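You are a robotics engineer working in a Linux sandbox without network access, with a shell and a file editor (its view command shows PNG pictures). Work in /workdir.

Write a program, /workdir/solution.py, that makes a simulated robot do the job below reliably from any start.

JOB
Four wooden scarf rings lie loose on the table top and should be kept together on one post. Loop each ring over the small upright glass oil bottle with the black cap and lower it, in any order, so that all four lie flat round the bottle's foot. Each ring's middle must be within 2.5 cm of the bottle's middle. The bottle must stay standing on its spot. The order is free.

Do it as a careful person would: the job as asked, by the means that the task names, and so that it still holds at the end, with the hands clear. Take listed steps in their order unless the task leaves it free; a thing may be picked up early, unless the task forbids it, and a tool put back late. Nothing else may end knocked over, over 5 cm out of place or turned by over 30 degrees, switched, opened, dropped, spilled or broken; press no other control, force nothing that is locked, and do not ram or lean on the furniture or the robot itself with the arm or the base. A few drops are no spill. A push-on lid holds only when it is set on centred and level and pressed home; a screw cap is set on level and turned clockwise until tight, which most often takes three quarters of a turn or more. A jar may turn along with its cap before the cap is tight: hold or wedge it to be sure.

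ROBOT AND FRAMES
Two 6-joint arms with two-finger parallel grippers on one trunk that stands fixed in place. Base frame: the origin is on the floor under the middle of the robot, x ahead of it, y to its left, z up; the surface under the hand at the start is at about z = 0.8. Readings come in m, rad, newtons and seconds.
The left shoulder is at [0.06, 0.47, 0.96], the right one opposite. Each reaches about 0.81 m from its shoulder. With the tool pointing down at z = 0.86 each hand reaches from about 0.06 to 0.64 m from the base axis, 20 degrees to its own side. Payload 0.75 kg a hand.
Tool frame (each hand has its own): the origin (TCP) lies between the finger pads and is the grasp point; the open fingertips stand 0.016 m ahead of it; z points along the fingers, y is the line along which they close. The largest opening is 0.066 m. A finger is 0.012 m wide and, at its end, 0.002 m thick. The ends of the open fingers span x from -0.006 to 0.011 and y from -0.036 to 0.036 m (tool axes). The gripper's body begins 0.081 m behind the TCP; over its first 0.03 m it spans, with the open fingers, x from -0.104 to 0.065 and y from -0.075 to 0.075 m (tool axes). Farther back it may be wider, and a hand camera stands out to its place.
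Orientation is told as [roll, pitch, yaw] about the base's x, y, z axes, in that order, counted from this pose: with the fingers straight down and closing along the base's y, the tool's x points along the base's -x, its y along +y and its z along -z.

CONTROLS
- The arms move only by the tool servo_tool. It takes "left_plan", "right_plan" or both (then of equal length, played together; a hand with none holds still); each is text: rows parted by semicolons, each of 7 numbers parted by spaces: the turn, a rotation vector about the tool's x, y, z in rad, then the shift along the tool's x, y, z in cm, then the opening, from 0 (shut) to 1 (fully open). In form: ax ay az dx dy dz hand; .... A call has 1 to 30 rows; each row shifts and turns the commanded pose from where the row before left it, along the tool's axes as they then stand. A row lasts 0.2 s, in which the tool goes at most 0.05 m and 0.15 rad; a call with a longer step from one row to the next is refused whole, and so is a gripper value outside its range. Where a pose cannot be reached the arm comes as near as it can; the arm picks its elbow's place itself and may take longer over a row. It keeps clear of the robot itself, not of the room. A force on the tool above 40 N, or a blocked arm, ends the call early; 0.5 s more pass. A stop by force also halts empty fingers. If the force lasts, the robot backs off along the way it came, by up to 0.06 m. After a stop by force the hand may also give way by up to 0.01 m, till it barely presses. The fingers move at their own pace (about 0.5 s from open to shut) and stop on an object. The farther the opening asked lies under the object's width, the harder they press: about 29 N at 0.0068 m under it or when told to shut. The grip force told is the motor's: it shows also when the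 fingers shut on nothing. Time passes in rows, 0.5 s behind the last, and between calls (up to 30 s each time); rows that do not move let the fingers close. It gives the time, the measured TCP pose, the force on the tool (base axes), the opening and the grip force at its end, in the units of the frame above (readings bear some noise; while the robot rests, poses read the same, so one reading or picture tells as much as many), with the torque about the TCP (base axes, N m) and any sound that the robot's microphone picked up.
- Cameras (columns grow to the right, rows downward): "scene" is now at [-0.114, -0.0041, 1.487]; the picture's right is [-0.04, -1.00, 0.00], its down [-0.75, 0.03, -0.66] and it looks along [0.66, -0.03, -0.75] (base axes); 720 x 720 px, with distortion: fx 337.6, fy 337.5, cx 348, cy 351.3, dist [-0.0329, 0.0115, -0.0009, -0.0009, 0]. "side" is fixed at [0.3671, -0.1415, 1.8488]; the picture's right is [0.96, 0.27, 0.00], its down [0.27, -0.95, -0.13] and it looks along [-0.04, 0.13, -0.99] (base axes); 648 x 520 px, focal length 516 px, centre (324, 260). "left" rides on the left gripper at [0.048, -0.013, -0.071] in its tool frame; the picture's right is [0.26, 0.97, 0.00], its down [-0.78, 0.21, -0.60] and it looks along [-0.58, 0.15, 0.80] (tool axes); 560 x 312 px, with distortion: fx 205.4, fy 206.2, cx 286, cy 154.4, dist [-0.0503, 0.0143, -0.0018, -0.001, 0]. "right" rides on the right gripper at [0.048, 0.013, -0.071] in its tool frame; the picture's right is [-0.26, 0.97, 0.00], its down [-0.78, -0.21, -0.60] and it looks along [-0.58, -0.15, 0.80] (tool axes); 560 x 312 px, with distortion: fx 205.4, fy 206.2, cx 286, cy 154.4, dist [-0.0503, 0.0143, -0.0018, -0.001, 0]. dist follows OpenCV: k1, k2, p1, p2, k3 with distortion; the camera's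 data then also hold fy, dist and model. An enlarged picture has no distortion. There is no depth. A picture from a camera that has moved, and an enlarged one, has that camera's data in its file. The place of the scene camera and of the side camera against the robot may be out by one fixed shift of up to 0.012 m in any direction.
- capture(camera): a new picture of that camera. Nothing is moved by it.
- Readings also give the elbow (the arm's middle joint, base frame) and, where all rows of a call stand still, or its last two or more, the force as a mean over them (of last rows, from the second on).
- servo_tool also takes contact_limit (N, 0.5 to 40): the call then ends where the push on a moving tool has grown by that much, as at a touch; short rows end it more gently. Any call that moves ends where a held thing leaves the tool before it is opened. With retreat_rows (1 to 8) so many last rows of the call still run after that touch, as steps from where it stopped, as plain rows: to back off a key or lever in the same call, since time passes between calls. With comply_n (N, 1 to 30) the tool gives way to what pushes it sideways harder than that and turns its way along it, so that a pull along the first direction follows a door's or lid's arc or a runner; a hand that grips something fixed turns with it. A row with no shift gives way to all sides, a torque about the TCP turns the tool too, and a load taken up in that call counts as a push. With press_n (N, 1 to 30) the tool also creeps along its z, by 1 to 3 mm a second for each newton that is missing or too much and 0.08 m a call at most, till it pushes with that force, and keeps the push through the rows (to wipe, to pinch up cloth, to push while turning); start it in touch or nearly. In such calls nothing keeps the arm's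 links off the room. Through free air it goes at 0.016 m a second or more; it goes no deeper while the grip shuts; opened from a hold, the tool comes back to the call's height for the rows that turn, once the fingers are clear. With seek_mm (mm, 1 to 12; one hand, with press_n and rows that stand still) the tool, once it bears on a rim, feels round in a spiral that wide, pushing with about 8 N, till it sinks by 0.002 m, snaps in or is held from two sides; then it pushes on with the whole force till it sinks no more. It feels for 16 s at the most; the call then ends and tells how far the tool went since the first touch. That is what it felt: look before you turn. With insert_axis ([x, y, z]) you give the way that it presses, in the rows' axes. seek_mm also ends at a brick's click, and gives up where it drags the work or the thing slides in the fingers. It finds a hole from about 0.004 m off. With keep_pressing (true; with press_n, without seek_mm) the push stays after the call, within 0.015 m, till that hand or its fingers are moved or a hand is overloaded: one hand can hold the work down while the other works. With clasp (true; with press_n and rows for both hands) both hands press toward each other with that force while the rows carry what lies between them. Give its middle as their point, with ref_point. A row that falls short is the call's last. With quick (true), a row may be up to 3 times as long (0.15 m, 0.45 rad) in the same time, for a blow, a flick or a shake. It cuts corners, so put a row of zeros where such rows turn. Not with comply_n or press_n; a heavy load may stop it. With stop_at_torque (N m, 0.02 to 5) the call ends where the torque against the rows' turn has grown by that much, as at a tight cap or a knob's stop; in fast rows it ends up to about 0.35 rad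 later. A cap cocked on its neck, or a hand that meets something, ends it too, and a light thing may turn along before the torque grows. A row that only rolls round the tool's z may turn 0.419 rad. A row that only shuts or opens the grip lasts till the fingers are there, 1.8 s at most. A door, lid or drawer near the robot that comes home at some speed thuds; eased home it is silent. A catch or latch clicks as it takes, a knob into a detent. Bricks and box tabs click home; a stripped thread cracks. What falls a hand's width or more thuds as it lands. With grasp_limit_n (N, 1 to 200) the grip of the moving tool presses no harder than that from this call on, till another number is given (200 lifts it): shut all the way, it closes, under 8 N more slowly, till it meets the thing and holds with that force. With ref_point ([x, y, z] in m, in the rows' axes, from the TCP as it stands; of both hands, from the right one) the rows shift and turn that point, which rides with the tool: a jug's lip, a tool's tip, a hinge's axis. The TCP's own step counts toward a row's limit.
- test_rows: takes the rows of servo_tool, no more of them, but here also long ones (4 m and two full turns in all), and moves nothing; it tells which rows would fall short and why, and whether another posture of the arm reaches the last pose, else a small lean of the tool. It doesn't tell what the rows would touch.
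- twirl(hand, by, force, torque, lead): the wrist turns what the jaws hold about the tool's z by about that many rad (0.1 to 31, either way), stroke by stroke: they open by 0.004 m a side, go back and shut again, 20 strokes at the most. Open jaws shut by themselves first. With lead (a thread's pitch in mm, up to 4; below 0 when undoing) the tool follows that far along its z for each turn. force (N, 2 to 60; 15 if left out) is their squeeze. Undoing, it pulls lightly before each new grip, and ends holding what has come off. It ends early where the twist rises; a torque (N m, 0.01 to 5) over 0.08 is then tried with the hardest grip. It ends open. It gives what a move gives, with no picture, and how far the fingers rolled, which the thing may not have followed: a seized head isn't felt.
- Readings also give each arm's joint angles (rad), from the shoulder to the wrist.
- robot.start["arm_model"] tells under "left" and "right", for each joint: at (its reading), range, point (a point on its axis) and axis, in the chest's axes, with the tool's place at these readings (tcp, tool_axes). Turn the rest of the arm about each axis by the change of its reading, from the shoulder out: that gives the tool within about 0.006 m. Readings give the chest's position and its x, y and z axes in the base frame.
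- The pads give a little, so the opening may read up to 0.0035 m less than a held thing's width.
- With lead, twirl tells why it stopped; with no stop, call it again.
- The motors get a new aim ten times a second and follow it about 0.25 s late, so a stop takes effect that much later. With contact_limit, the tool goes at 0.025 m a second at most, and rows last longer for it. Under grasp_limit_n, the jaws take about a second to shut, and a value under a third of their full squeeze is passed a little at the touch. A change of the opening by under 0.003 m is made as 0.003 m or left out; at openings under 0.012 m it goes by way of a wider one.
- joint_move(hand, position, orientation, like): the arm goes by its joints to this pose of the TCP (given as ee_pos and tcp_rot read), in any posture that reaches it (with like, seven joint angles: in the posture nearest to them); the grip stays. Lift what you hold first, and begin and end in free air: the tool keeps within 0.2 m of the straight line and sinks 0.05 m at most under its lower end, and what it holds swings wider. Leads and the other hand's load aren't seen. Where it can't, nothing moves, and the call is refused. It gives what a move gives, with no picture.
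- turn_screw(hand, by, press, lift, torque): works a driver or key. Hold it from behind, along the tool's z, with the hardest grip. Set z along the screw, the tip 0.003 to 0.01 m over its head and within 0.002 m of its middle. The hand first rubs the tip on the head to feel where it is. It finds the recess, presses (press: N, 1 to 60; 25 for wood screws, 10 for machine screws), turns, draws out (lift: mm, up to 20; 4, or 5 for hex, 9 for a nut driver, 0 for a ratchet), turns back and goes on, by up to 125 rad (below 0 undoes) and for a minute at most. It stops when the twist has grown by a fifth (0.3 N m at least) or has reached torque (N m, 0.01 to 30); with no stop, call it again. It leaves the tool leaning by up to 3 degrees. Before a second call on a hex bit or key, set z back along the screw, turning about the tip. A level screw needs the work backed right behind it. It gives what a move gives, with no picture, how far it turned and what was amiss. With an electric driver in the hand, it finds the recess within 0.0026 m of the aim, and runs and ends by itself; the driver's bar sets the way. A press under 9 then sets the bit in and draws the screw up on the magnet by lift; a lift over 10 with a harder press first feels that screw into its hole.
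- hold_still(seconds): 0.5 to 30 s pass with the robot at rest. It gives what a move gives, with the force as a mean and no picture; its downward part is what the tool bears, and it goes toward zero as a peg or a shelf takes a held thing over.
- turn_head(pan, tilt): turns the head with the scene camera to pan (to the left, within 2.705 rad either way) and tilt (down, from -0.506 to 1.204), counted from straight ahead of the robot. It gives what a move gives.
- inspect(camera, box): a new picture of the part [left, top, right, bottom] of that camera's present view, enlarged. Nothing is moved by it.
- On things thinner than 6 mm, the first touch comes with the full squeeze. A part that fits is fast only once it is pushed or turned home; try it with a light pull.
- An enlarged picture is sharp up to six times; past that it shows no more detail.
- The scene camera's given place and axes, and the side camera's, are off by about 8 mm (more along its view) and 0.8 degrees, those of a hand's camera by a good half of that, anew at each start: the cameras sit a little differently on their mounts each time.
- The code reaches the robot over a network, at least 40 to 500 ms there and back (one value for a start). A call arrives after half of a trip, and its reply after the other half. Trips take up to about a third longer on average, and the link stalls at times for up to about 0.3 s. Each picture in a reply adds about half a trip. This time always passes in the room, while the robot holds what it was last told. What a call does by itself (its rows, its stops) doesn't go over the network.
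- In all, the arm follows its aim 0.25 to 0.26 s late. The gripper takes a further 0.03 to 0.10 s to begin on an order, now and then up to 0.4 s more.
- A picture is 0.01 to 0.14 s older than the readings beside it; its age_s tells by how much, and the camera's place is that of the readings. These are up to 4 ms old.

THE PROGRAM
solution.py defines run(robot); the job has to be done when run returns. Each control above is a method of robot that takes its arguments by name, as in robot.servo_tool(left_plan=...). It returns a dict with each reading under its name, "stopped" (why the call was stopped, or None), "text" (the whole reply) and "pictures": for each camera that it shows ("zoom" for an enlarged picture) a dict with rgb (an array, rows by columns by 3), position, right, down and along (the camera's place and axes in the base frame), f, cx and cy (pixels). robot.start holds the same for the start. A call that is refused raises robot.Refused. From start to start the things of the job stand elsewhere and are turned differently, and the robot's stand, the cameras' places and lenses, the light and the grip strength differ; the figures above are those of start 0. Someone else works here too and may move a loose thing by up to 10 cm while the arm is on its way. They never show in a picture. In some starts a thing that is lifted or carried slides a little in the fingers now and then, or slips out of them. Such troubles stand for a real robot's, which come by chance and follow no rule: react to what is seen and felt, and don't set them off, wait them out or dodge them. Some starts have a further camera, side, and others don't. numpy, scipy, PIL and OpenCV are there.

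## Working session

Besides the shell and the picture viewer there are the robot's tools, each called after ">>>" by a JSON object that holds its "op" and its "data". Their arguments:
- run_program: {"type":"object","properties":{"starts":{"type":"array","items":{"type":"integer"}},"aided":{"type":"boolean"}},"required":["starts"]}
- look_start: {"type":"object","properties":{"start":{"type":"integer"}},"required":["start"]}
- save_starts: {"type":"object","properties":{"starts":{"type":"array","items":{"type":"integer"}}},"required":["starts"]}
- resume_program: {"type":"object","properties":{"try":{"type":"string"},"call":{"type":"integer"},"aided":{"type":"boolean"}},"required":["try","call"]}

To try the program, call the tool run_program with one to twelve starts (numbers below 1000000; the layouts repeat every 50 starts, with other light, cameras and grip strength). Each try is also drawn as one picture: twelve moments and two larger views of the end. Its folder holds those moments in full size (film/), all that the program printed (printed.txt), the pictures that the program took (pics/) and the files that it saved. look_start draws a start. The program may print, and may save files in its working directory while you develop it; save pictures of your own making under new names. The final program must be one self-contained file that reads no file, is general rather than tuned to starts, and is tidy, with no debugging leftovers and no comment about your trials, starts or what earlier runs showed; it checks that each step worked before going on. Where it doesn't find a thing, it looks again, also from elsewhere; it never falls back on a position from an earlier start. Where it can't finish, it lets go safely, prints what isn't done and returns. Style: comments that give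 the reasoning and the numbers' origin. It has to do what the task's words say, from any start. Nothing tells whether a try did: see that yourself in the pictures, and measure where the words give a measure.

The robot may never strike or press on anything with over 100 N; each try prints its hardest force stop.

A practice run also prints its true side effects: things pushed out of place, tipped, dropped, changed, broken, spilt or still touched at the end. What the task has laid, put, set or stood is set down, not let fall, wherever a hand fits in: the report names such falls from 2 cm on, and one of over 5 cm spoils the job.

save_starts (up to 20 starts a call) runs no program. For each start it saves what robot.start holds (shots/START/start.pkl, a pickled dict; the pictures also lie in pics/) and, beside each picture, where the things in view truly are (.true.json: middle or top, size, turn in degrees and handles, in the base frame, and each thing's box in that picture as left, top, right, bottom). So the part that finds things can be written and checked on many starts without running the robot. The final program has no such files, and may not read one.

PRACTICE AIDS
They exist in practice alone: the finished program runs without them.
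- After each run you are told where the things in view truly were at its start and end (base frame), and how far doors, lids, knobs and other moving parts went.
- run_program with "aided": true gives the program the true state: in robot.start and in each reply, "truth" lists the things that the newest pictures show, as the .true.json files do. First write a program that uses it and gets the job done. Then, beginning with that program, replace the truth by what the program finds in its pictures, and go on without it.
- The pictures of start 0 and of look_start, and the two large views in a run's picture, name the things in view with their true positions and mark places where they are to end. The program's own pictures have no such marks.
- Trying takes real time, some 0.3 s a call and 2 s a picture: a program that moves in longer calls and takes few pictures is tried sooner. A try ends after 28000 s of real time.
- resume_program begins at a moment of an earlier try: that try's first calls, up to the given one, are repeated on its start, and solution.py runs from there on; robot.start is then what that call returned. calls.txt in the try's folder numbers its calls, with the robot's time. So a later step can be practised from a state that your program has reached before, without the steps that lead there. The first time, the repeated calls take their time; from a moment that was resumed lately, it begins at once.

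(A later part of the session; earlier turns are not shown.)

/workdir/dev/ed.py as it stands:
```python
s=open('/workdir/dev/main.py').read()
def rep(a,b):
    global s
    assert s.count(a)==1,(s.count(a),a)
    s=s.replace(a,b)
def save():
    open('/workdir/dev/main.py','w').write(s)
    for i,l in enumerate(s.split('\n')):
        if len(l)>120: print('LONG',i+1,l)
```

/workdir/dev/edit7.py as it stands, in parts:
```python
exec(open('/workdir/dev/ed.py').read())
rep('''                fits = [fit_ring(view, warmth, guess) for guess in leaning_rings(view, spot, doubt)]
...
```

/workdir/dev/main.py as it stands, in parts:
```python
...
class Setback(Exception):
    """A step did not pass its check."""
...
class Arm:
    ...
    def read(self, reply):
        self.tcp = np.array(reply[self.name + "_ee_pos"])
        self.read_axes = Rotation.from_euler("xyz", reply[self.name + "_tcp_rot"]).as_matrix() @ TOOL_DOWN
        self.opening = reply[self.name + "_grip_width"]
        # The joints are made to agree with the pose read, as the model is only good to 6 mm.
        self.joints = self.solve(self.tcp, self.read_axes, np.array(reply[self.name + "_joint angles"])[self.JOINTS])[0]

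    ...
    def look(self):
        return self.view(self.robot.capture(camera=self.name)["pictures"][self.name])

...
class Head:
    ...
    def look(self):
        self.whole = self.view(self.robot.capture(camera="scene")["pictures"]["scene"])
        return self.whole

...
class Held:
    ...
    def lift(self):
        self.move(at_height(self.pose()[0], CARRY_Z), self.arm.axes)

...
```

```bash
cd /workdir; sed -n 820,1240p dev/main.py
```

```text
def hand_clearance(tip, axes, foot):
    points = (foot + np.outer([0.02, 0.045, 0.07], UP) - tip) @ axes + TIP
    return min(np.linalg.norm(points - np.clip(points, *box), axis=1).min() for box in HAND_BOXES) - BOTTLE_R


def comfort(arm, tip, axes, raised_elbow=0.2):
    """The joints' least margin with the hand on the table and raised over it; below 0 it won't do.

    Near a straight elbow or wrist, small steps of the hand take large steps of the joints and come
    out crooked. So the elbow stays bent by 0.55 rad wherever the hand must be exact.
    """
    margins = []
    for z, elbow in ((TABLE_Z, 0.55), (CARRY_Z, raised_elbow)):
        joints, reached = arm.posture(at_height(tip, z), axes)
        if not reached:
            return -1.0
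        to_limits = np.abs(joints[:, None] - arm.limits).min()
        margins += [(joints[2] - elbow) / 2, joints[4] - 0.1, to_limits]
    return min(margins)


def plan_place(arms, foot):
    """For each arm that reaches the bottle, the tool axes to do so with, from its own shoulder's side."""
    plans = {}
    for leans in PLACE_LEANS:
        for arm in arms:
            towards = unit(level(foot - arm.shoulder))
            for lean, elbow in leans:
                axes = arm.leaning(towards, lean)
                if comfort(arm, foot - RING_FLAT * towards, axes, elbow) > 0:
                    plans.setdefault(arm, axes)
        if plans:
            break
    return plans


def rise(arm):
    for _ in range(3):  # nothing is in the way upward, so after a stop by force just go on
        if arm.tip[2] < CARRY_Z - 0.012:
            arm.move(at_height(arm.tip, CARRY_Z))


def park(arm):
    """Go straight ahead of the shoulder: clear of the things, the other arm and the head's view."""
    spot = arm.shoulder + [0.32, 0.0, 0.07]
    if np.linalg.norm(arm.tip - spot) > 0.03:
        rise(arm)
        arm.move(spot, arm.leaning(heading(0.0), PICK_LEAN), PICK_OPENING, pace=0.04, far=True)


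def release(arm, opening):
    """Open, and draw the fingers out along their own length, so that they don't drag the ring."""
    arm.grip(opening)
    arm.move(arm.tip - 0.03 * arm.axes[:, 2], pace=0.01)
    rise(arm)


# ------------------------------------------------------------------ the job

AREA = (np.array([0.45, 0.0, TABLE_Z]), 300, 540)  # all that the hands reach: middle, half widths in mm
ROUNDS = 4 * RINGS                                 # a ring may need to be handed on, and to be tried again


class Job:
    def __init__(self, robot):
        self.robot, self.head = robot, Head(robot)
        self.arms = [Arm(robot, name) for name in ("left", "right")]
        self.foot, self.loose = None, []          # the bottle and the loose rings, as last surveyed
        self.spot = None                          # where the bottle stood at first
        self.tracks, self.tracked_at = {}, None   # each arm's track, and the foot that they were made for
        self.stacked = 0                          # how many rings are seen round the bottle
        self.top_offset, self.top_tilt = np.zeros(3), 0.0  # and how the uppermost of them lies
        self.held, self.brought = None, 0         # the ring in hand, and how many were brought to the bottle
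        self.failed = []                          # the arm, ring and direction of each round that failed

    # ---- looking

    def sweep(self, camera, height_doubt, tilt_doubt):
        """Add what one camera shows to the survey. Things are small from afar, so enlarge to be sure."""
        whole = camera.look()
        if self.foot is None:
            doubt = doubt_of(0.02, height_doubt, tilt_doubt, tilt_doubt)
            for spot in bottle_spots(whole, *AREA):
                fit = find_bottle(camera.zoom(spot + 0.04 * UP, 0.08), spot, 30, doubt)
                if fit.good(BOTTLE_MATCH, 0.5):
                    self.foot = fit.origin
                    break
        doubt = doubt_of(0.01, height_doubt, 0.05, 0.2)
        for ring in find_rings(whole, *AREA, 2 * RINGS, doubt):
            if ring.match < 0.7 and self.is_loose(ring):
                closer = find_rings(camera.zoom(ring.origin, 0.08), ring.origin, 15, 15, 1, doubt)
                ring = max(closer + [ring], key=Fit.merit)
            if ring.good(0.5, 0.5) and self.is_loose(ring) and all(gap(ring.origin, old) > 0.015 for old in self.loose):
                self.loose.append(ring.origin)

    def is_loose(self, ring):
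        """The stack can pass for one ring 2 cm off the bottle's axis; a ring beside it is over 4 cm off."""
        return self.foot is None or gap(ring.origin, self.foot) > 0.035

    def survey(self):
        """Find the bottle and the loose rings. While something is missing, look again from elsewhere."""
        self.foot, self.loose = None, []

        def enough():
            return self.foot is not None and (self.loose or self.stacked >= RINGS)

        for pan in (0.0, 0.4, -0.4):
            self.robot.turn_head(pan=pan, tilt=0.85)
            self.sweep(self.head, 0.001, 0.01)
            if enough():
                return
        for arm in self.arms:
            over_table = np.array([0.3, 0.15 * arm.side, TABLE_Z + 0.28])
            arm.move(over_table, arm.leaning(heading(-0.6 * arm.side), 0.4), pace=0.04, far=True)
            self.sweep(arm, 0.005, 0.04)
            park(arm)
            if enough():
                return

    @staticmethod
    def stand_off(arm, foot, axes, back, aside, height):
        """Go to a view of the bottle, given from the place where the fingers let go of a ring."""
        tip = foot - (RING_FLAT + back) * unit(level(axes[:, 2])) + aside * axes[:, 0]
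        arm.move(at_height(tip, TABLE_Z + height), axes, pace=0.04, far=True)

    def drop_track(self, arm):
        del self.tracks[arm]
        self.tracked_at = None

    def examine(self, arm, view_point=(0.05, -0.01, 0.125)):
        """Look at bottle and stack from close by and from the side; tells whether the bottle still stands there."""
        track = self.tracks[arm]
        self.stand_off(arm, track.foot, track.axes, *view_point)
        view = arm.zoom(track.foot + np.outer([0.0, CAP_Z[0]], UP), 0.045)
        bottle = track.update(view)
        if not bottle.good(BOTTLE_MATCH, 0.3):
            self.drop_track(arm)
            return False
        top = find_top_ring(view, bottle.origin)
        self.stacked, self.top_offset = 0, np.zeros(3)
        if top.good(0.5, 0.3):
            middle = (top.origin - bottle.origin) @ bottle.axes
            self.stacked = round((middle[2] + TUBE_R) / (2 * TUBE_R))
            self.top_offset, self.top_tilt = level(top.origin - bottle.origin), tilt(bottle.axes.T @ top.axes)
        return True

    def locate(self, arm, axes):
        """Start an arm's track with the hand empty, from two views that show the bottle's whole length."""
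        skew = arm.skew
        for back, aside in ((0.10, 0.005), (0.12, -0.035), (0.12, 0.045)):
            self.stand_off(arm, self.foot, axes, back, aside, 0.18)
            view = arm.zoom(self.foot + 0.04 * UP, 0.11)
            fit = find_bottle(view, self.foot, 70, doubt_of(0.02, 0.01, 0.03, 0.06))
            if fit.good(BOTTLE_MATCH, 0.5):
                self.tracks[arm] = BottleTrack(arm, axes, fit)
                if self.examine(arm):
                    return
            arm.skew = skew

    def locate_all(self):
        self.tracks = {}
        for arm, axes in plan_place(self.arms, self.foot).items():
            self.locate(arm, axes)
            park(arm)
            if arm in self.tracks:
                # Bring the survey to the mean of where the hands see the bottle.
                shift = level(self.tracks[arm].foot - self.foot) / len(self.tracks)
                self.head.bias, self.foot, self.spot = self.head.bias + shift, self.foot + shift, self.spot + shift
                self.loose = [ring + shift for ring in self.loose]
        if not self.tracks:
            raise Setback("no hand sees the bottle from close by")
        self.tracked_at = self.foot

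    # ---- choosing

    def neighbours(self, centre):
        return [other for other in self.loose if other is not centre] + [self.foot]

    def plan_pick(self, arm, centre, directions):
        """The merit and the best of these directions, from the gripped spot to the ring's middle.

        The weights put first that the fingers have the spot to themselves (2 cm from other rings),
        then that the hand keeps off the bottle (3.5 cm is plenty), then that this arm, ring and
        direction have not failed before, and last that the joints are at ease.
        """
        towards = unit(level(centre - arm.shoulder))
        neighbours = self.neighbours(centre)
        failed = [(gap(ring, centre) < 0.02, way) for by, ring, way in self.failed if by is arm]
        options = []
        for inward in directions:
            axes, tube = arm.leaning(inward, PICK_LEAN), centre - RING_FLAT * inward
            room = min(hand_clearance(tube + above * UP, axes, self.foot) for above in (0, 0.02, 0.04, 0.06))
            ease = comfort(arm, tube, axes) if room > 0.003 else -1.0
            if ease > 0:
                crowding = max(0.0, 0.02 - min(abs(gap(tube, other) - RING_R) for other in neighbours))
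                in_vain = sum(0.2 + same_ring * (0.5 if inward @ way > 0.8 else 0.2) for same_ring, way in failed)
                merit = 20 * min(room, 0.035) - 80 * crowding - in_vain + min(ease, 0.2) + 0.2 * inward @ towards
                options.append((merit, inward))
        return max(options, key=lambda option: option[0], default=(None, None))

    def choose(self):
        """The arm, ring and direction to go on with. An arm that can't reach the bottle comes last."""
        options = []
        for arm in self.arms:
            for ring in self.loose:
                merit, inward = self.plan_pick(arm, ring, RING_FLATS)
                if inward is not None:
                    options.append((merit - gap(ring, arm.shoulder) - (arm not in self.tracks), arm, ring, inward))
        return max(options, key=lambda option: option[0])[1:] if options else None

    # ---- handling

    def approach(self, arm, centre, inward):
        """Go over a ring and find it in the hand's own picture; gives its fit and the direction to grip it in."""
        for _ in range(3):
            stopped = arm.move(at_height(centre - RING_FLAT * inward, CARRY_Z), arm.leaning(inward, PICK_LEAN),
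                               PICK_OPENING, pace=0.04, far=True)
            rings = find_rings(arm.look(), centre, 45, 45, 2, doubt_of(0.02, 0.02, 0.08, 0.2))
            rings = [ring for ring in rings if ring.good(0.6, 0.4) and self.is_loose(ring)]
            if not rings:
                raise Setback("the ring is not where it was seen")
            # What the hand sees here replaces the survey. Of two rings that overlap, the upper goes first.
            self.loose = [ring.origin for ring in rings] + [
                old for old in self.loose if old is not centre and all(gap(old, ring.origin) > 0.02 for ring in rings)]
            nearest = min(rings, key=lambda ring: gap(ring.origin, centre))
            ring = max((ring for ring in rings if gap(ring.origin, nearest.origin) < 2 * RING_R),
                       key=lambda ring: ring.origin[2])
            centre, before = ring.origin, inward
            inward = self.plan_pick(arm, centre, unit(level(RING_FLATS @ ring.axes.T)))[1]
            if inward is None:
                break
            if not stopped and inward @ before > 0.7:  # a turn of over 45 degrees is made up here, over the cap
                return ring, inward
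        raise Setback("the hand finds no good way down to the ring")

    def pick(self, arm, centre, inward):
        """Pinch the ring by the middle of a straight piece, where it can't twist in the grip, and lift it."""
        ring, inward = self.approach(arm, centre, inward)
        alone = all(gap(ring.origin, other) > 2 * RING_R for other in self.neighbours(ring.origin))
        # Come down in steps, looking after each. At 9 mm the fingers are still clear of the tube;
        # they go on from there only when they are within 3 mm of straddling it evenly.
        for height in (0.06, 0.025, 0.009, 0.009, 0.009, None):
            flats = RING_FLATS @ ring.axes.T
            flat = flats[(flats @ inward).argmax()]
            inward = unit(level(flat))
            axes, tube = arm.leaning(inward, PICK_LEAN), ring.origin - RING_FLAT * flat
            off = (tube - arm.tip) @ axes
            if off[2] < 0.014 and np.hypot(*off[:2]) < 0.003:
                break
            if height is None:
                raise Setback("the fingers do not come to rest over the ring")
            arm.move(tube - axes[:, 2] * min(height, 0.025) + UP * max(height - 0.025, 0), axes, pace=0.02)
            view = arm.look()
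            guess = Fit(ring.origin, ring.axes, doubt_of(0.01, 0.01, 0.05, 0.2))
            ring = fit_ring(view, view.wood(ring.origin), guess)
            if not ring.good(0.6, 0.3):
                raise Setback("the ring is no longer under the hand")
            # A ring that overlaps another, or tilts by more than the hand's reading errs, is not level.
            if alone and tilt(ring.axes) < np.radians(8):
                arm.trim(ring)
        # The tube is so thin that the fingers must reach right down to the table to hold it well.
        arm.move(tube, axes, pace=0.004)
        arm.touch()
        arm.grip(0.0)
        if not arm.holds():
            release(arm, PICK_OPENING)
            raise Setback("the fingers did not shut on the ring")
        self.held = Held(arm, ring)
        self.held.lift()
        self.held.look()

    def place(self, arm):
        """Lower the ring over the bottle, and let go with it resting on the table or on the stack."""
        held, track = self.held, self.tracks[arm]
        axes = track.axes
        track.resume()
        # The rings below are those brought here and not seen loose again, or those seen on the stack.
        # The larger count is the safe one: if it is wrong, the ring is let go 7 mm high.
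        below = max(min(self.brought, RINGS - len(self.loose)), self.stacked)
        stack = 2 * TUBE_R * min(below, RINGS - 1)
        self.brought += 1

        def aim(height):
            # The inner finger takes up some of the hole on the hand's side, so keep 1.5 mm toward the
            # hand. A ring a centimetre off the one below tips off it, so end part way toward that one.
            toward_top = 0.4 * self.top_offset if height < stack + 0.01 else 0.0
            return track.foot - 0.0015 * unit(level(axes[:, 2])) + toward_top + height * UP

        held.move(at_height(track.foot, CARRY_Z), axes, pace=0.03, far=True)
        track.update(held.look())
        # Stop over the cap, at the neck, at the body and just over the stack. Go on from each only
        # within 3.5 mm of the aim, which is half of what the hole allows. A stop by force may be
        # friction alone; a real touch would show in the picture, on the ring or on the bottle.
        for height in (BOTTLE_H + 0.008, CAP_Z[0] - 0.002, max(0.035, stack + 0.02), stack + 0.009):
            for _ in range(4):
                stopped = held.move(aim(height), axes, pace=0.012)
                bottle = track.update(held.look())
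                if bottle.match < BOTTLE_MATCH and bottle.seen > 0.25:
                    self.drop_track(arm)
                    raise Setback("the bottle is not where it was seen")
                if tilt(axes @ held.turned) > np.radians(22):  # that takes 4 of the hole's 14 mm of play
                    raise Setback("the ring hangs askew in the fingers")
                if not stopped and gap(held.pose()[0], aim(height)) < 0.0035:
                    break
            else:
                raise Setback("the ring does not come to rest in line with the bottle")
        held.move(aim(stack), axes, pace=0.005)
        release(arm, RELEASE_OPENING)
        self.examine(arm)

    def set_down(self, arm):
        """Lay the ring on a free spot that both hands reach, for a new grip or for the other hand."""
        options = []
        for spot in (np.array([x, y, TABLE_Z]) for x in (0.31, 0.36, 0.41) for y in np.linspace(-0.2, 0.2, 9)):
            inward = unit(level(spot - arm.shoulder))
            axes, tube = arm.leaning(inward, PICK_LEAN), spot - RING_FLAT * inward
            # Rings 11 cm apart leave room for the fingers between them; the bottle gets 2 cm more,
            # and 4 cm from the hand. Among such spots, one near the middle is best.
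            room = min([0.11, gap(spot, self.foot) - 0.02, hand_clearance(tube, axes, self.foot) + 0.07]
                       + [gap(spot, ring) for ring in self.loose])
            options.append((room - 0.1 * abs(spot[1]) - (comfort(arm, tube, axes) <= 0), spot, axes))
        _, spot, axes = max(options, key=lambda option: option[0])
        self.held.lift()
        self.held.move(at_height(spot, CARRY_Z), axes, pace=0.03, far=True)
        # The readings' height may be a centimetre out, so the last bit is done by feel.
        self.held.move(spot + 0.012 * UP, axes, pace=0.015)
        arm.touch()
        release(arm, PICK_OPENING)

    def clear_hands(self):
        for arm in self.arms:
            if arm.holds():
                self.set_down(arm)
            park(arm)

    # ---- the whole

    def fault(self):
        """What the last looks show to be amiss, or None."""
        if self.foot is None:
            return "the bottle is not seen standing on the table"
        if self.loose:
            return f"{len(self.loose)} of the rings still lie loose"
        if self.stacked < RINGS:
            return f"only {self.stacked} rings are seen round the bottle, and no other on the table"
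        # With one side a tube's width too high, a ring is tilted by 7 degrees.
        if self.top_tilt > np.radians(7) or np.linalg.norm(self.top_offset) > TOLERANCE:
            return "the top ring does not lie flat round the bottle's foot"
        if gap(self.foot, self.spot) > TOLERANCE:
            return "the bottle is no longer on its spot"
        return None

    def advance(self):
        """Take one ring a step farther; tells whether there is any such step left."""
        if self.foot is None:
            return False
        if self.spot is None:
            self.spot = self.foot
        if self.tracked_at is None or gap(self.foot, self.tracked_at) > 0.01:
            self.locate_all()
        if not self.loose:
            for arm, track in list(self.tracks.items()):
                # Steeply from above, a ring that sticks out of the stack can pass for its top. So
                # before believing in a fault, look again from each side, with the camera 45 degrees up.
                if self.fault():
                    track.resume()
                    self.examine(arm, view_point=(0.07, 0.0, 0.06))
                    park(arm)
            return False
        choice = self.choose()
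        if choice is None:
            return False
        arm, ring, inward = choice
        try:
            self.pick(arm, ring, inward)
            if arm in self.tracks:  # if not, the next round sets the ring down for the other hand
                self.place(arm)
        except Setback:
            self.failed.append(choice)
            raise
        return True

    def work(self):
        for rounds_left in range(ROUNDS, -1, -1):
            try:
                self.clear_hands()
                self.survey()
                if not rounds_left or not self.advance():
                    break
            except (Setback, self.robot.Refused) as setback:
                print(f"Starting afresh: {setback}")


def run(robot):
    job = Job(robot)
    job.work()
    fault = job.fault()
    print(f"Not done: {fault}." if fault else "Done: the four rings lie flat round the foot of the standing bottle.")
```

```bash
cd /workdir; cat dev/rec.py; cat dev/build.sh; cat dev/h7.py; ls runs | tail -30
```

```text
# ---- development only: recorder ----
import pickle as _pickle, traceback as _tb
_LOG = []


class _Recorder:
    def __init__(self, robot):
        self._r = robot
        self.start = robot.start
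        self.Refused = robot.Refused
        self.last = robot.start

    def __getattr__(self, name):
        f = getattr(self._r, name)

        def call(**kw):
            r = f(**kw)
            if 'clock' in r:
                self.last = r
            _LOG.append(dict(kind='call', name=name, kw=kw, r=r))
            return r
        return call


def _wrap(owner, name):
    def deco(g):
        f = owner[name] if isinstance(owner, dict) else getattr(owner, name)
        h = lambda *a, **k: g(f, *a, **k)
        if isinstance(owner, dict):
            owner[name] = h
        else:
            setattr(owner, name, h)
    return deco


def _mm(v):
    return (np.asarray(v) * 1000).round(1)


@_wrap(Arm, 'view')
def _(f, self, picture):
    v = f(self, picture)
    if picture is not self.lens:
        _LOG.append(dict(kind='view', h=self.name, pic=picture, eye=v.eye, axes=v.axes, tcp=self.tcp, tool=self.axes,
                         read_axes=self.read_axes, opening=self.opening, mount=self.mount, hidden=v.hidden, clock=self.robot.last['clock']))
        print('    view', sum(l['kind'] == 'view' for l in _LOG) - 1)
    return v


@_wrap(Arm, 'move')
def _(f, self, tip, axes=None, *a, **kw):
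    t = np.array(tip)
    R = self.axes if axes is None else axes
    s = f(self, tip, axes, *a, **kw)
    r = self.robot.last
    print(f"   {r['clock']:6.1f} {self.name} to {t.round(4)} err {_mm(self.tip - t)} "
          f"{np.degrees(turn_vector(self.axes @ R.T)).round(1)} q {self.joints.round(2)} F {r[self.name + '_wrist_force']} w {self.opening} {(s or '')[:90]}")
    return s


@_wrap(Arm, 'touch')
def _(f, self):
    t, F = self.tip, self.robot.last[self.name + '_wrist_force']
    f(self)
    print('  touch', _mm((self.tip - t) @ self.axes), F, self.robot.last[self.name + '_wrist_force'], self.robot.last['clock'])


@_wrap(Arm, 'grip')
def _(f, self, opening):
    t = self.tip
    f(self, opening)
    print('  grip', opening, self.opening, _mm((self.tip - t) @ self.axes), self.robot.last[self.name + '_wrist_force'])


_FITS = []
@_wrap(globals(), 'fit_ring')
def _(f, *a):
    r = f(*a)
    _FITS.append(Fit(r.origin, r.axes, None, r.match, r.seen))
    return r


@_wrap(Held, 'look')
def _(f, self):
    del _FITS[:]
    c, a = self.pose()
    try:
        return f(self)
    finally:
        if _FITS:
            fit = max(_FITS, key=Fit.merit)
            print('  held', self.arm.opening, _mm(self.offset), _mm((fit.origin - c) @ self.arm.axes), np.degrees(turn_vector(a.T @ fit.axes)).round(1), round(fit.match, 2), round(fit.seen, 2))


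@_wrap(BottleTrack, 'update')
def _(f, self, view):
    fit = f(self, view)
    print('  bottle', self.foot.round(4), round(fit.match, 2), round(fit.seen, 2), 'ring off', _mm(_JOB[0].held.pose()[0] - self.foot) if self.arm.holds() else '')
    return fit


@_wrap(globals(), 'find_top_ring')
def _(f, view, foot):
    top = f(view, foot)
    print('  top', _mm(top.origin - foot), np.degrees(tilt(top.axes)).round(1), round(top.match, 2), round(top.seen, 2))
    return top


@_wrap(globals(), 'find_bottle')
def _(f, *a):
    fit = f(*a)
    print('  found', fit.origin.round(4), round(fit.match, 2), round(fit.seen, 2), np.degrees(turn_vector(fit.axes)).round(1))
    return fit


@_wrap(globals(), 'find_rings')
def _(f, *a):
    rings = f(*a)
    print('  rings', '; '.join(f"{r.origin.round(4)} t{np.degrees(tilt(r.axes)):.0f} m{r.match:.2f} s{r.seen:.2f}" for r in rings))
    return rings


@_wrap(Arm, 'trim')
def _(f, self, fit):
    f(self, fit)
    print('  ring', fit.origin.round(4), round(fit.match, 2), round(fit.seen, 2))


@_wrap(Job, 'survey')
def _(f, self):
    f(self)
    print('  survey', None if self.foot is None else self.foot.round(4), [r.round(3).tolist() for r in self.loose], 'stacked', self.stacked, _mm(self.top_offset), round(np.degrees(self.top_tilt), 1))


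@_wrap(Job, 'pick')
def _(f, self, arm, ring, inward):
    print(" == ring", ring.round(3), arm.name, arm in self.tracks, round(np.degrees(np.arctan2(inward[1], inward[0]))))
    f(self, arm, ring, inward)


_JOB = []
@_wrap(Job, 'work')
def _(f, self):
    _JOB.append(self)
    f(self)


_run0 = run
def run(robot):
    np.set_printoptions(suppress=True, linewidth=200)
    import builtins, io
    _out = io.StringIO(); _p = builtins.print
    def quiet(*a, **k):
        _p(*a, **k, file=_out)
        if str(a[0])[:1] != ' ':
            _p(*a, **k)
    globals()['print'] = quiet
    try:
        _run0(_Recorder(robot))
    except Exception:
        print(_tb.format_exc())
    _pickle.dump(dict(start=robot.start, log=_LOG), open('log.pkl', 'wb'))
    open('full.txt', 'w').write(_out.getvalue())
cd /workdir && cat dev/main.py dev/rec.py $1 > solution.py && python3 -c "import ast;ast.parse(open('solution.py').read())"
import glob,re,os,numpy as np,sys
num=lambda l:[float(x) for x in re.findall(r'-?\d+\.\d*',l)]
rows=[]
pats=sys.argv[1:] or ['runs/01[3-9]*','runs/02[016-9]*']
for d in sorted(sum((glob.glob(p) for p in pats),[])):
    if not os.path.exists(d+'/full.txt'): continue
    L=open(d+'/full.txt').read().split('\n'); n=0; lastfoot=None
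    for i,l in enumerate(L):
        if l.startswith('  grip 0.012'):
            n+=1
            mv=L[i-1]; m=num(mv); g=num(l)
            b0=[x for x in L[:i] if x.startswith('  bottle')][-1]; h0=[x for x in L[:i] if x.startswith('  held')][-1]
            b1=next((x for x in L[i:] if x.startswith('  bottle')),None); tp=next((x for x in L[i:] if x.startswith('  top')),None)
            s0=[x for x in L[:i] if x.startswith('  survey')]; s1=next((x for x in L[i:] if x.startswith('  survey')),None)
            if not(b1 and tp and s0 and s1): continue
            side=-1 if 'right' in mv else 1
            f0=np.array(num(b0)[:3]); inw=f0[:2]-[0.06,0.47*side]; inw/=np.linalg.norm(inw)
            ds=(np.array(num(s1)[:2])-num(s0[-1])[:2])*1000 if len(s0)>1 else np.array([np.nan]*2)
            db=(np.array(num(b1)[:2])-f0[:2])*1000
            rows.append((os.path.basename(d),n,'LR'[side<0],m[12],m[6],np.array(m[4:6])@inw,np.array(num(b0)[5:7])@inw,np.array(num(tp)[:2])@inw,db@inw,ds@inw,g[3],num(h0)[3]))
print('run n hand elbow errz errin off_before top_after dbottle dsurvey gripy heldz')
for r in rows:
    if abs(r[8])>1.5 or abs(r[9])>0.7: print(r[0],r[1],r[2],np.round(r[3:],1))
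A=np.array([(r[1],*r[3:]) for r in rows]); print(len(A))
for n in (1,2,3,4):
    a=A[A[:,0]==n]; print(n,len(a),'errz',np.percentile(a[:,2],[5,50,95]).round(1),'off before',np.percentile(a[:,4],[5,50,95]).round(1),'after',np.percentile(a[:,5],[5,50,95,100]).round(1),'dbottle',np.percentile(a[:,6],[5,50,95,100]).round(1))
015_start32
016_start33
016_start34
016_start35
019_start34
019_start51
019_start59
019_start62
019_start73
019_start79
020_start36
020_start37
021_start38
021_start39
021_start52
022_start39
023_start39
024_start39
025_start36
026_start38
026_start39
026_start52
027_start38
027_start39
027_start52
028_start38
028_start39
028_start53
029_start38
029_start39
```

```bash
cd /workdir; python3 - <<'E'
import glob,re,numpy as np,os
num=lambda l:[float(x) for x in re.findall(r'-?\d+\.\d*',l)]
for pats in (['runs/019*','runs/016*'],['runs/02*']):
  Z=[];first=[]
  for d in sorted(sum((glob.glob(p) for p in pats),[])):
    if not os.path.exists(d+'/full.txt'): continue
    L=open(d+'/full.txt').read().split('\n')
    fl=False
    for l in L:
        if l.startswith('  grip 0.0 '): fl=True
        if l.startswith('  held'):
            n=num(l); Z.append(n[3])
            if fl: first.append((n[3],os.path.basename(d))); fl=False
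  print(np.percentile(Z,[0,1,5,50,95,100]), len(Z)); print(sorted(first)[:8], sorted(first)[-5:])
E
```

```text
[2.1  2.94 3.7  5.3  8.2  9.5 ] 221
[(3.9, '019_start73'), (4.0, '016_start33'), (4.3, '019_start62'), (4.6, '019_start59'), (4.7, '019_start73'), (4.9, '019_start34'), (4.9, '019_start73'), (5.0, '019_start62')] [(6.8, '019_start73'), (7.2, '019_start34'), (7.7, '016_start34'), (8.7, '019_start62'), (9.4, '016_start34')]
[-9.2   -7.426 -5.2    4.7    6.73   8.9  ] 375
[(-9.2, '029_start39'), (-7.7, '027_start52'), (-7.5, '028_start39'), (-6.8, '029_start39'), (-5.8, '029_start39'), (-5.4, '028_start53'), (-5.2, '029_start38'), (-3.6, '027_start39')] [(7.4, '029_start38'), (7.7, '021_start39'), (8.1, '028_start53'), (8.2, '021_start39'), (8.9, '021_start38')]
```

```bash
cd /workdir; cat > /tmp/e1.py <<'E'
exec(open('/workdir/dev/ed.py').read())
rep('''        self.held.lift()
        self.held.look()

    def place''','''        self.held.lift()
        self.held.look()
        # A ring that leaned on something is caught a centimetre up the fingers. Their ends would
        # stand out below it and push the bottle, so it has to be laid flat and taken again.
        if self.held.offset[2] < -0.002:
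            raise Setback("the ring sits too deep in the fingers")

    def place''')
save()
E
python3 /tmp/e1.py; cat dev/plan.py; cat dev/inj_drop.py; sh dev/build.sh "dev/inj_drop.py dev/plan.py"
```

```text
_PLAN = {2: 'beside', 3: 'onto2', 5: 'offcap', 7: 'lean'}


def _slip(arm):
    arm.asked_opening = 0.016; arm.send([STILL] * 3); arm.asked_opening = 0.0; arm.send([STILL] * 3)

def _truth(job, tag):
    r = job.robot.capture(camera='scene')
    print(tag, [(t['centre'], t['tilt']) for t in r.get('truth') or [] if 'ring' in t['name'] or 'bottle' in t['name']])

_K = [0]
@_wrap(Job, 'place')
def _(f, self, arm):
    _K[0] += 1
    kind = _PLAN.get(_K[0])
    held, track = self.held, self.tracks[arm]
    inward = unit(level(track.axes[:, 2]))
    if kind == 'lift':
        _slip(arm)
    elif kind in ('cap', 'offcap', 'beside'):
        track.resume()
        off = dict(cap=0.0, offcap=0.02, beside=0.045)[kind]
        held.move(at_height(track.foot - off * inward, CARRY_Z), track.axes, pace=0.03, far=True)
        held.move(track.foot - off * inward + 0.095 * UP, track.axes)
        _slip(arm)
    elif kind == 'lean':
        track.resume()
        held.move(at_height(track.foot - 0.053 * inward, CARRY_Z), track.axes, pace=0.03, far=True)
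        held.move(track.foot - 0.053 * inward + (0.007 * self.stacked + 0.002) * UP, track.axes, pace=0.012)
        release(arm, 0.014); arm.grip(0.0)
    elif kind in ('onto', 'onto2'):
        others = [r for r in self.loose if gap(r, held.pose()[0]) > 0.04]
        others = others or [r for r in self.loose if r is not self.loose[0]] or self.loose
        other = min(others, key=lambda r: gap(r, arm.shoulder))
        inward = unit(level(other - arm.shoulder)); axes = arm.leaning(inward, PICK_LEAN)
        spot = other - dict(onto=0.035, onto2=0.015)[kind] * inward
        held.move(at_height(spot, CARRY_Z), axes, pace=0.03, far=True)
        held.move(at_height(spot, 0.815), axes, pace=0.012)
        release(arm, 0.014); arm.grip(0.0)
    if kind:
        self.brought += 1
        _truth(self, 'INJECTED ' + kind)
        held.look()
    f(self, arm)

@_wrap(Job, 'work')
def _(f, self):
    f(self)
    _truth(self, 'END')
```

>>> {"op": "run_program", "data": {"starts": [38,39], "aided": true}}

```text
start 38: the program ran to its end; ended at 478 s after 427 calls; force stops 0; side effects: scarf ring was dropped, not set down; picture: runs/030_start38/film.png
truly, at the start (base frame, m): wooden scarf ring middle [0.364, 0.194, 0.803], turned -102.0 degrees; sorting table top [0.805, 0.375, 0.8], turned -90.0 degrees; wooden scarf ring middle [0.493, -0.152, 0.803], turned -130.0 degrees; wooden scarf ring middle [0.288, -0.129, 0.803], turned 81.0 degrees; wooden scarf ring middle [0.257, 0.155, 0.803], turned -175.0 degrees; lid middle [0.475, -0.03, 0.874], turned -90.0 degrees; oil dropper bottle middle [0.475, -0.03, 0.84], turned -90.0 degrees; right table drawer middle [0.388, -0.162, 0.676], slid to 0.0 (shut 0.0, open 0.3); middle table drawer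 middle [0.389, 0.375, 0.676], slid to 0.0 (shut 0.0, open 0.3)
truly, at the end (base frame, m): wooden scarf ring middle [0.474, -0.032, 0.81], turned -98.0 degrees; sorting table top [0.805, 0.375, 0.8], turned -90.0 degrees; wooden scarf ring middle [0.476, -0.029, 0.824], turned -98.0 degrees; wooden scarf ring middle [0.476, -0.03, 0.817], turned -34.0 degrees; wooden scarf ring middle [0.475, -0.032, 0.803], turned -160.0 degrees; middle table drawer middle [0.389, 0.375, 0.676], slid to 0.0 (shut 0.0, open 0.3); square scarf middle [0.718, 0.59, 0.814], its own corners [[0.471, 0.833, 0.814], [0.477, 0.352, 0.814], [0.963, 0.343, 0.815], [0.965, 0.838, 0.814]], 97% lying open; pressing mat middle [0.717, 0.59, 0.806], turned -90.0 degrees
truly, parts that move: right table drawer slides from 0 (shut) to 300 (open) mm: 0 at the start, 0 to 0 on the way, 0 at the end; middle table drawer slides from 0 (shut) to 300 (open) mm: 0 at the start, 0 to 0 on the way, 0 at the end
INJECTED beside [([0.445, 0.004, 0.807], 8), ([0.493, -0.152, 0.803], 0), ([0.288, -0.129, 0.803], 0), ([0.475, -0.03, 0.803], 0), ([0.475, -0.03, 0.84], 0)]
Starting afresh: the ring slipped out of the fingers
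INJECTED onto2 [([0.445, 0.004, 0.807], 8), ([0.493, -0.152, 0.803], 0), ([0.484, -0.162, 0.81], 12), ([0.475, -0.03, 0.803], 0), ([0.475, -0.03, 0.84], 0)]
Starting afresh: the ring slipped out of the fingers
Starting afresh: the ring is no longer under the hand
Starting afresh: the ring sits too deep in the fingers
INJECTED offcap [([0.474, -0.032, 0.81], 0), ([0.495, -0.151, 0.803], 0), ([0.432, 0.048, 0.803], 180), ([0.475, -0.032, 0.803], 0), ([0.476, -0.031, 0.84], 0)]
Starting afresh: the ring slipped out of the fingers
INJECTED lean [([0.474, -0.032, 0.81], 0), ([0.444, -0.062, 0.815], 25), ([0.475, -0.03, 0.817], 180), ([0.475, -0.032, 0.803], 0), ([0.476, -0.031, 0.84], 0)]
Starting afresh: the ring slipped out of the fingers
Starting afresh: the ring sits too deep in the fingers
END [([0.474, -0.032, 0.81], 0), ([0.476, -0.029, 0.824], 0), ([0.476, -0.03, 0.817], 180), ([0.475, -0.032, 0.803], 0)]
Done: the four rings lie flat round the foot of the standing bottle.

start 39: the program ran to its end; ended at 412 s after 348 calls; force stops 0; side effects: none; picture: runs/030_start39/film.png
truly, at the start (base frame, m): wooden scarf ring middle [0.443, 0.169, 0.803], turned 132.0 degrees; sorting table top [0.805, 0.475, 0.8], turned -90.0 degrees; wooden scarf ring middle [0.405, -0.274, 0.803], turned 51.0 degrees; wooden scarf ring middle [0.409, -0.116, 0.803], turned -166.0 degrees; wooden scarf ring middle [0.316, 0.31, 0.803], turned -144.0 degrees; lid middle [0.475, 0.07, 0.874], turned -90.0 degrees; oil dropper bottle middle [0.475, 0.07, 0.84], turned -90.0 degrees
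truly, at the end (base frame, m): wooden scarf ring middle [0.479, 0.066, 0.817], turned 158.0 degrees; sorting table top [0.805, 0.475, 0.8], turned -90.0 degrees; wooden scarf ring middle [0.478, 0.073, 0.824], turned 24.0 degrees; wooden scarf ring middle [0.481, 0.077, 0.81], turned -174.0 degrees; wooden scarf ring middle [0.482, 0.077, 0.803], turned -154.0 degrees
INJECTED beside [([0.443, 0.169, 0.803], 0), ([0.444, 0.028, 0.807], 8), ([0.409, -0.116, 0.803], 0), ([0.476, 0.07, 0.803], 0), ([0.475, 0.07, 0.84], 0)]
Starting afresh: the ring slipped out of the fingers
INJECTED onto2 [([0.427, 0.036, 0.812], 17), ([0.444, 0.028, 0.807], 8), ([0.409, -0.116, 0.803], 0), ([0.476, 0.07, 0.803], 0), ([0.475, 0.07, 0.84], 0)]
Starting afresh: the ring slipped out of the fingers
INJECTED offcap [([0.447, 0.007, 0.809], 168), ([0.438, 0.023, 0.803], 0), ([0.477, 0.071, 0.81], 0), ([0.476, 0.071, 0.803], 0), ([0.476, 0.071, 0.84], 0)]
Starting afresh: the ring slipped out of the fingers
INJECTED lean [([0.478, 0.066, 0.817], 172), ([0.448, 0.036, 0.814], 22), ([0.48, 0.076, 0.81], 0), ([0.482, 0.077, 0.803], 0), ([0.477, 0.073, 0.84], 0)]
Starting afresh: the ring slipped out of the fingers
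Starting afresh: the ring sits too deep in the fingers
END [([0.479, 0.066, 0.817], 179), ([0.478, 0.073, 0.824], 1), ([0.481, 0.077, 0.81], 0), ([0.482, 0.077, 0.803], 0)]
Done: the four rings lie flat round the foot of the standing bottle.
```

```bash
cd /workdir; sh dev/build.sh; grep -c INJECTED solution.py
```

```text
0
```

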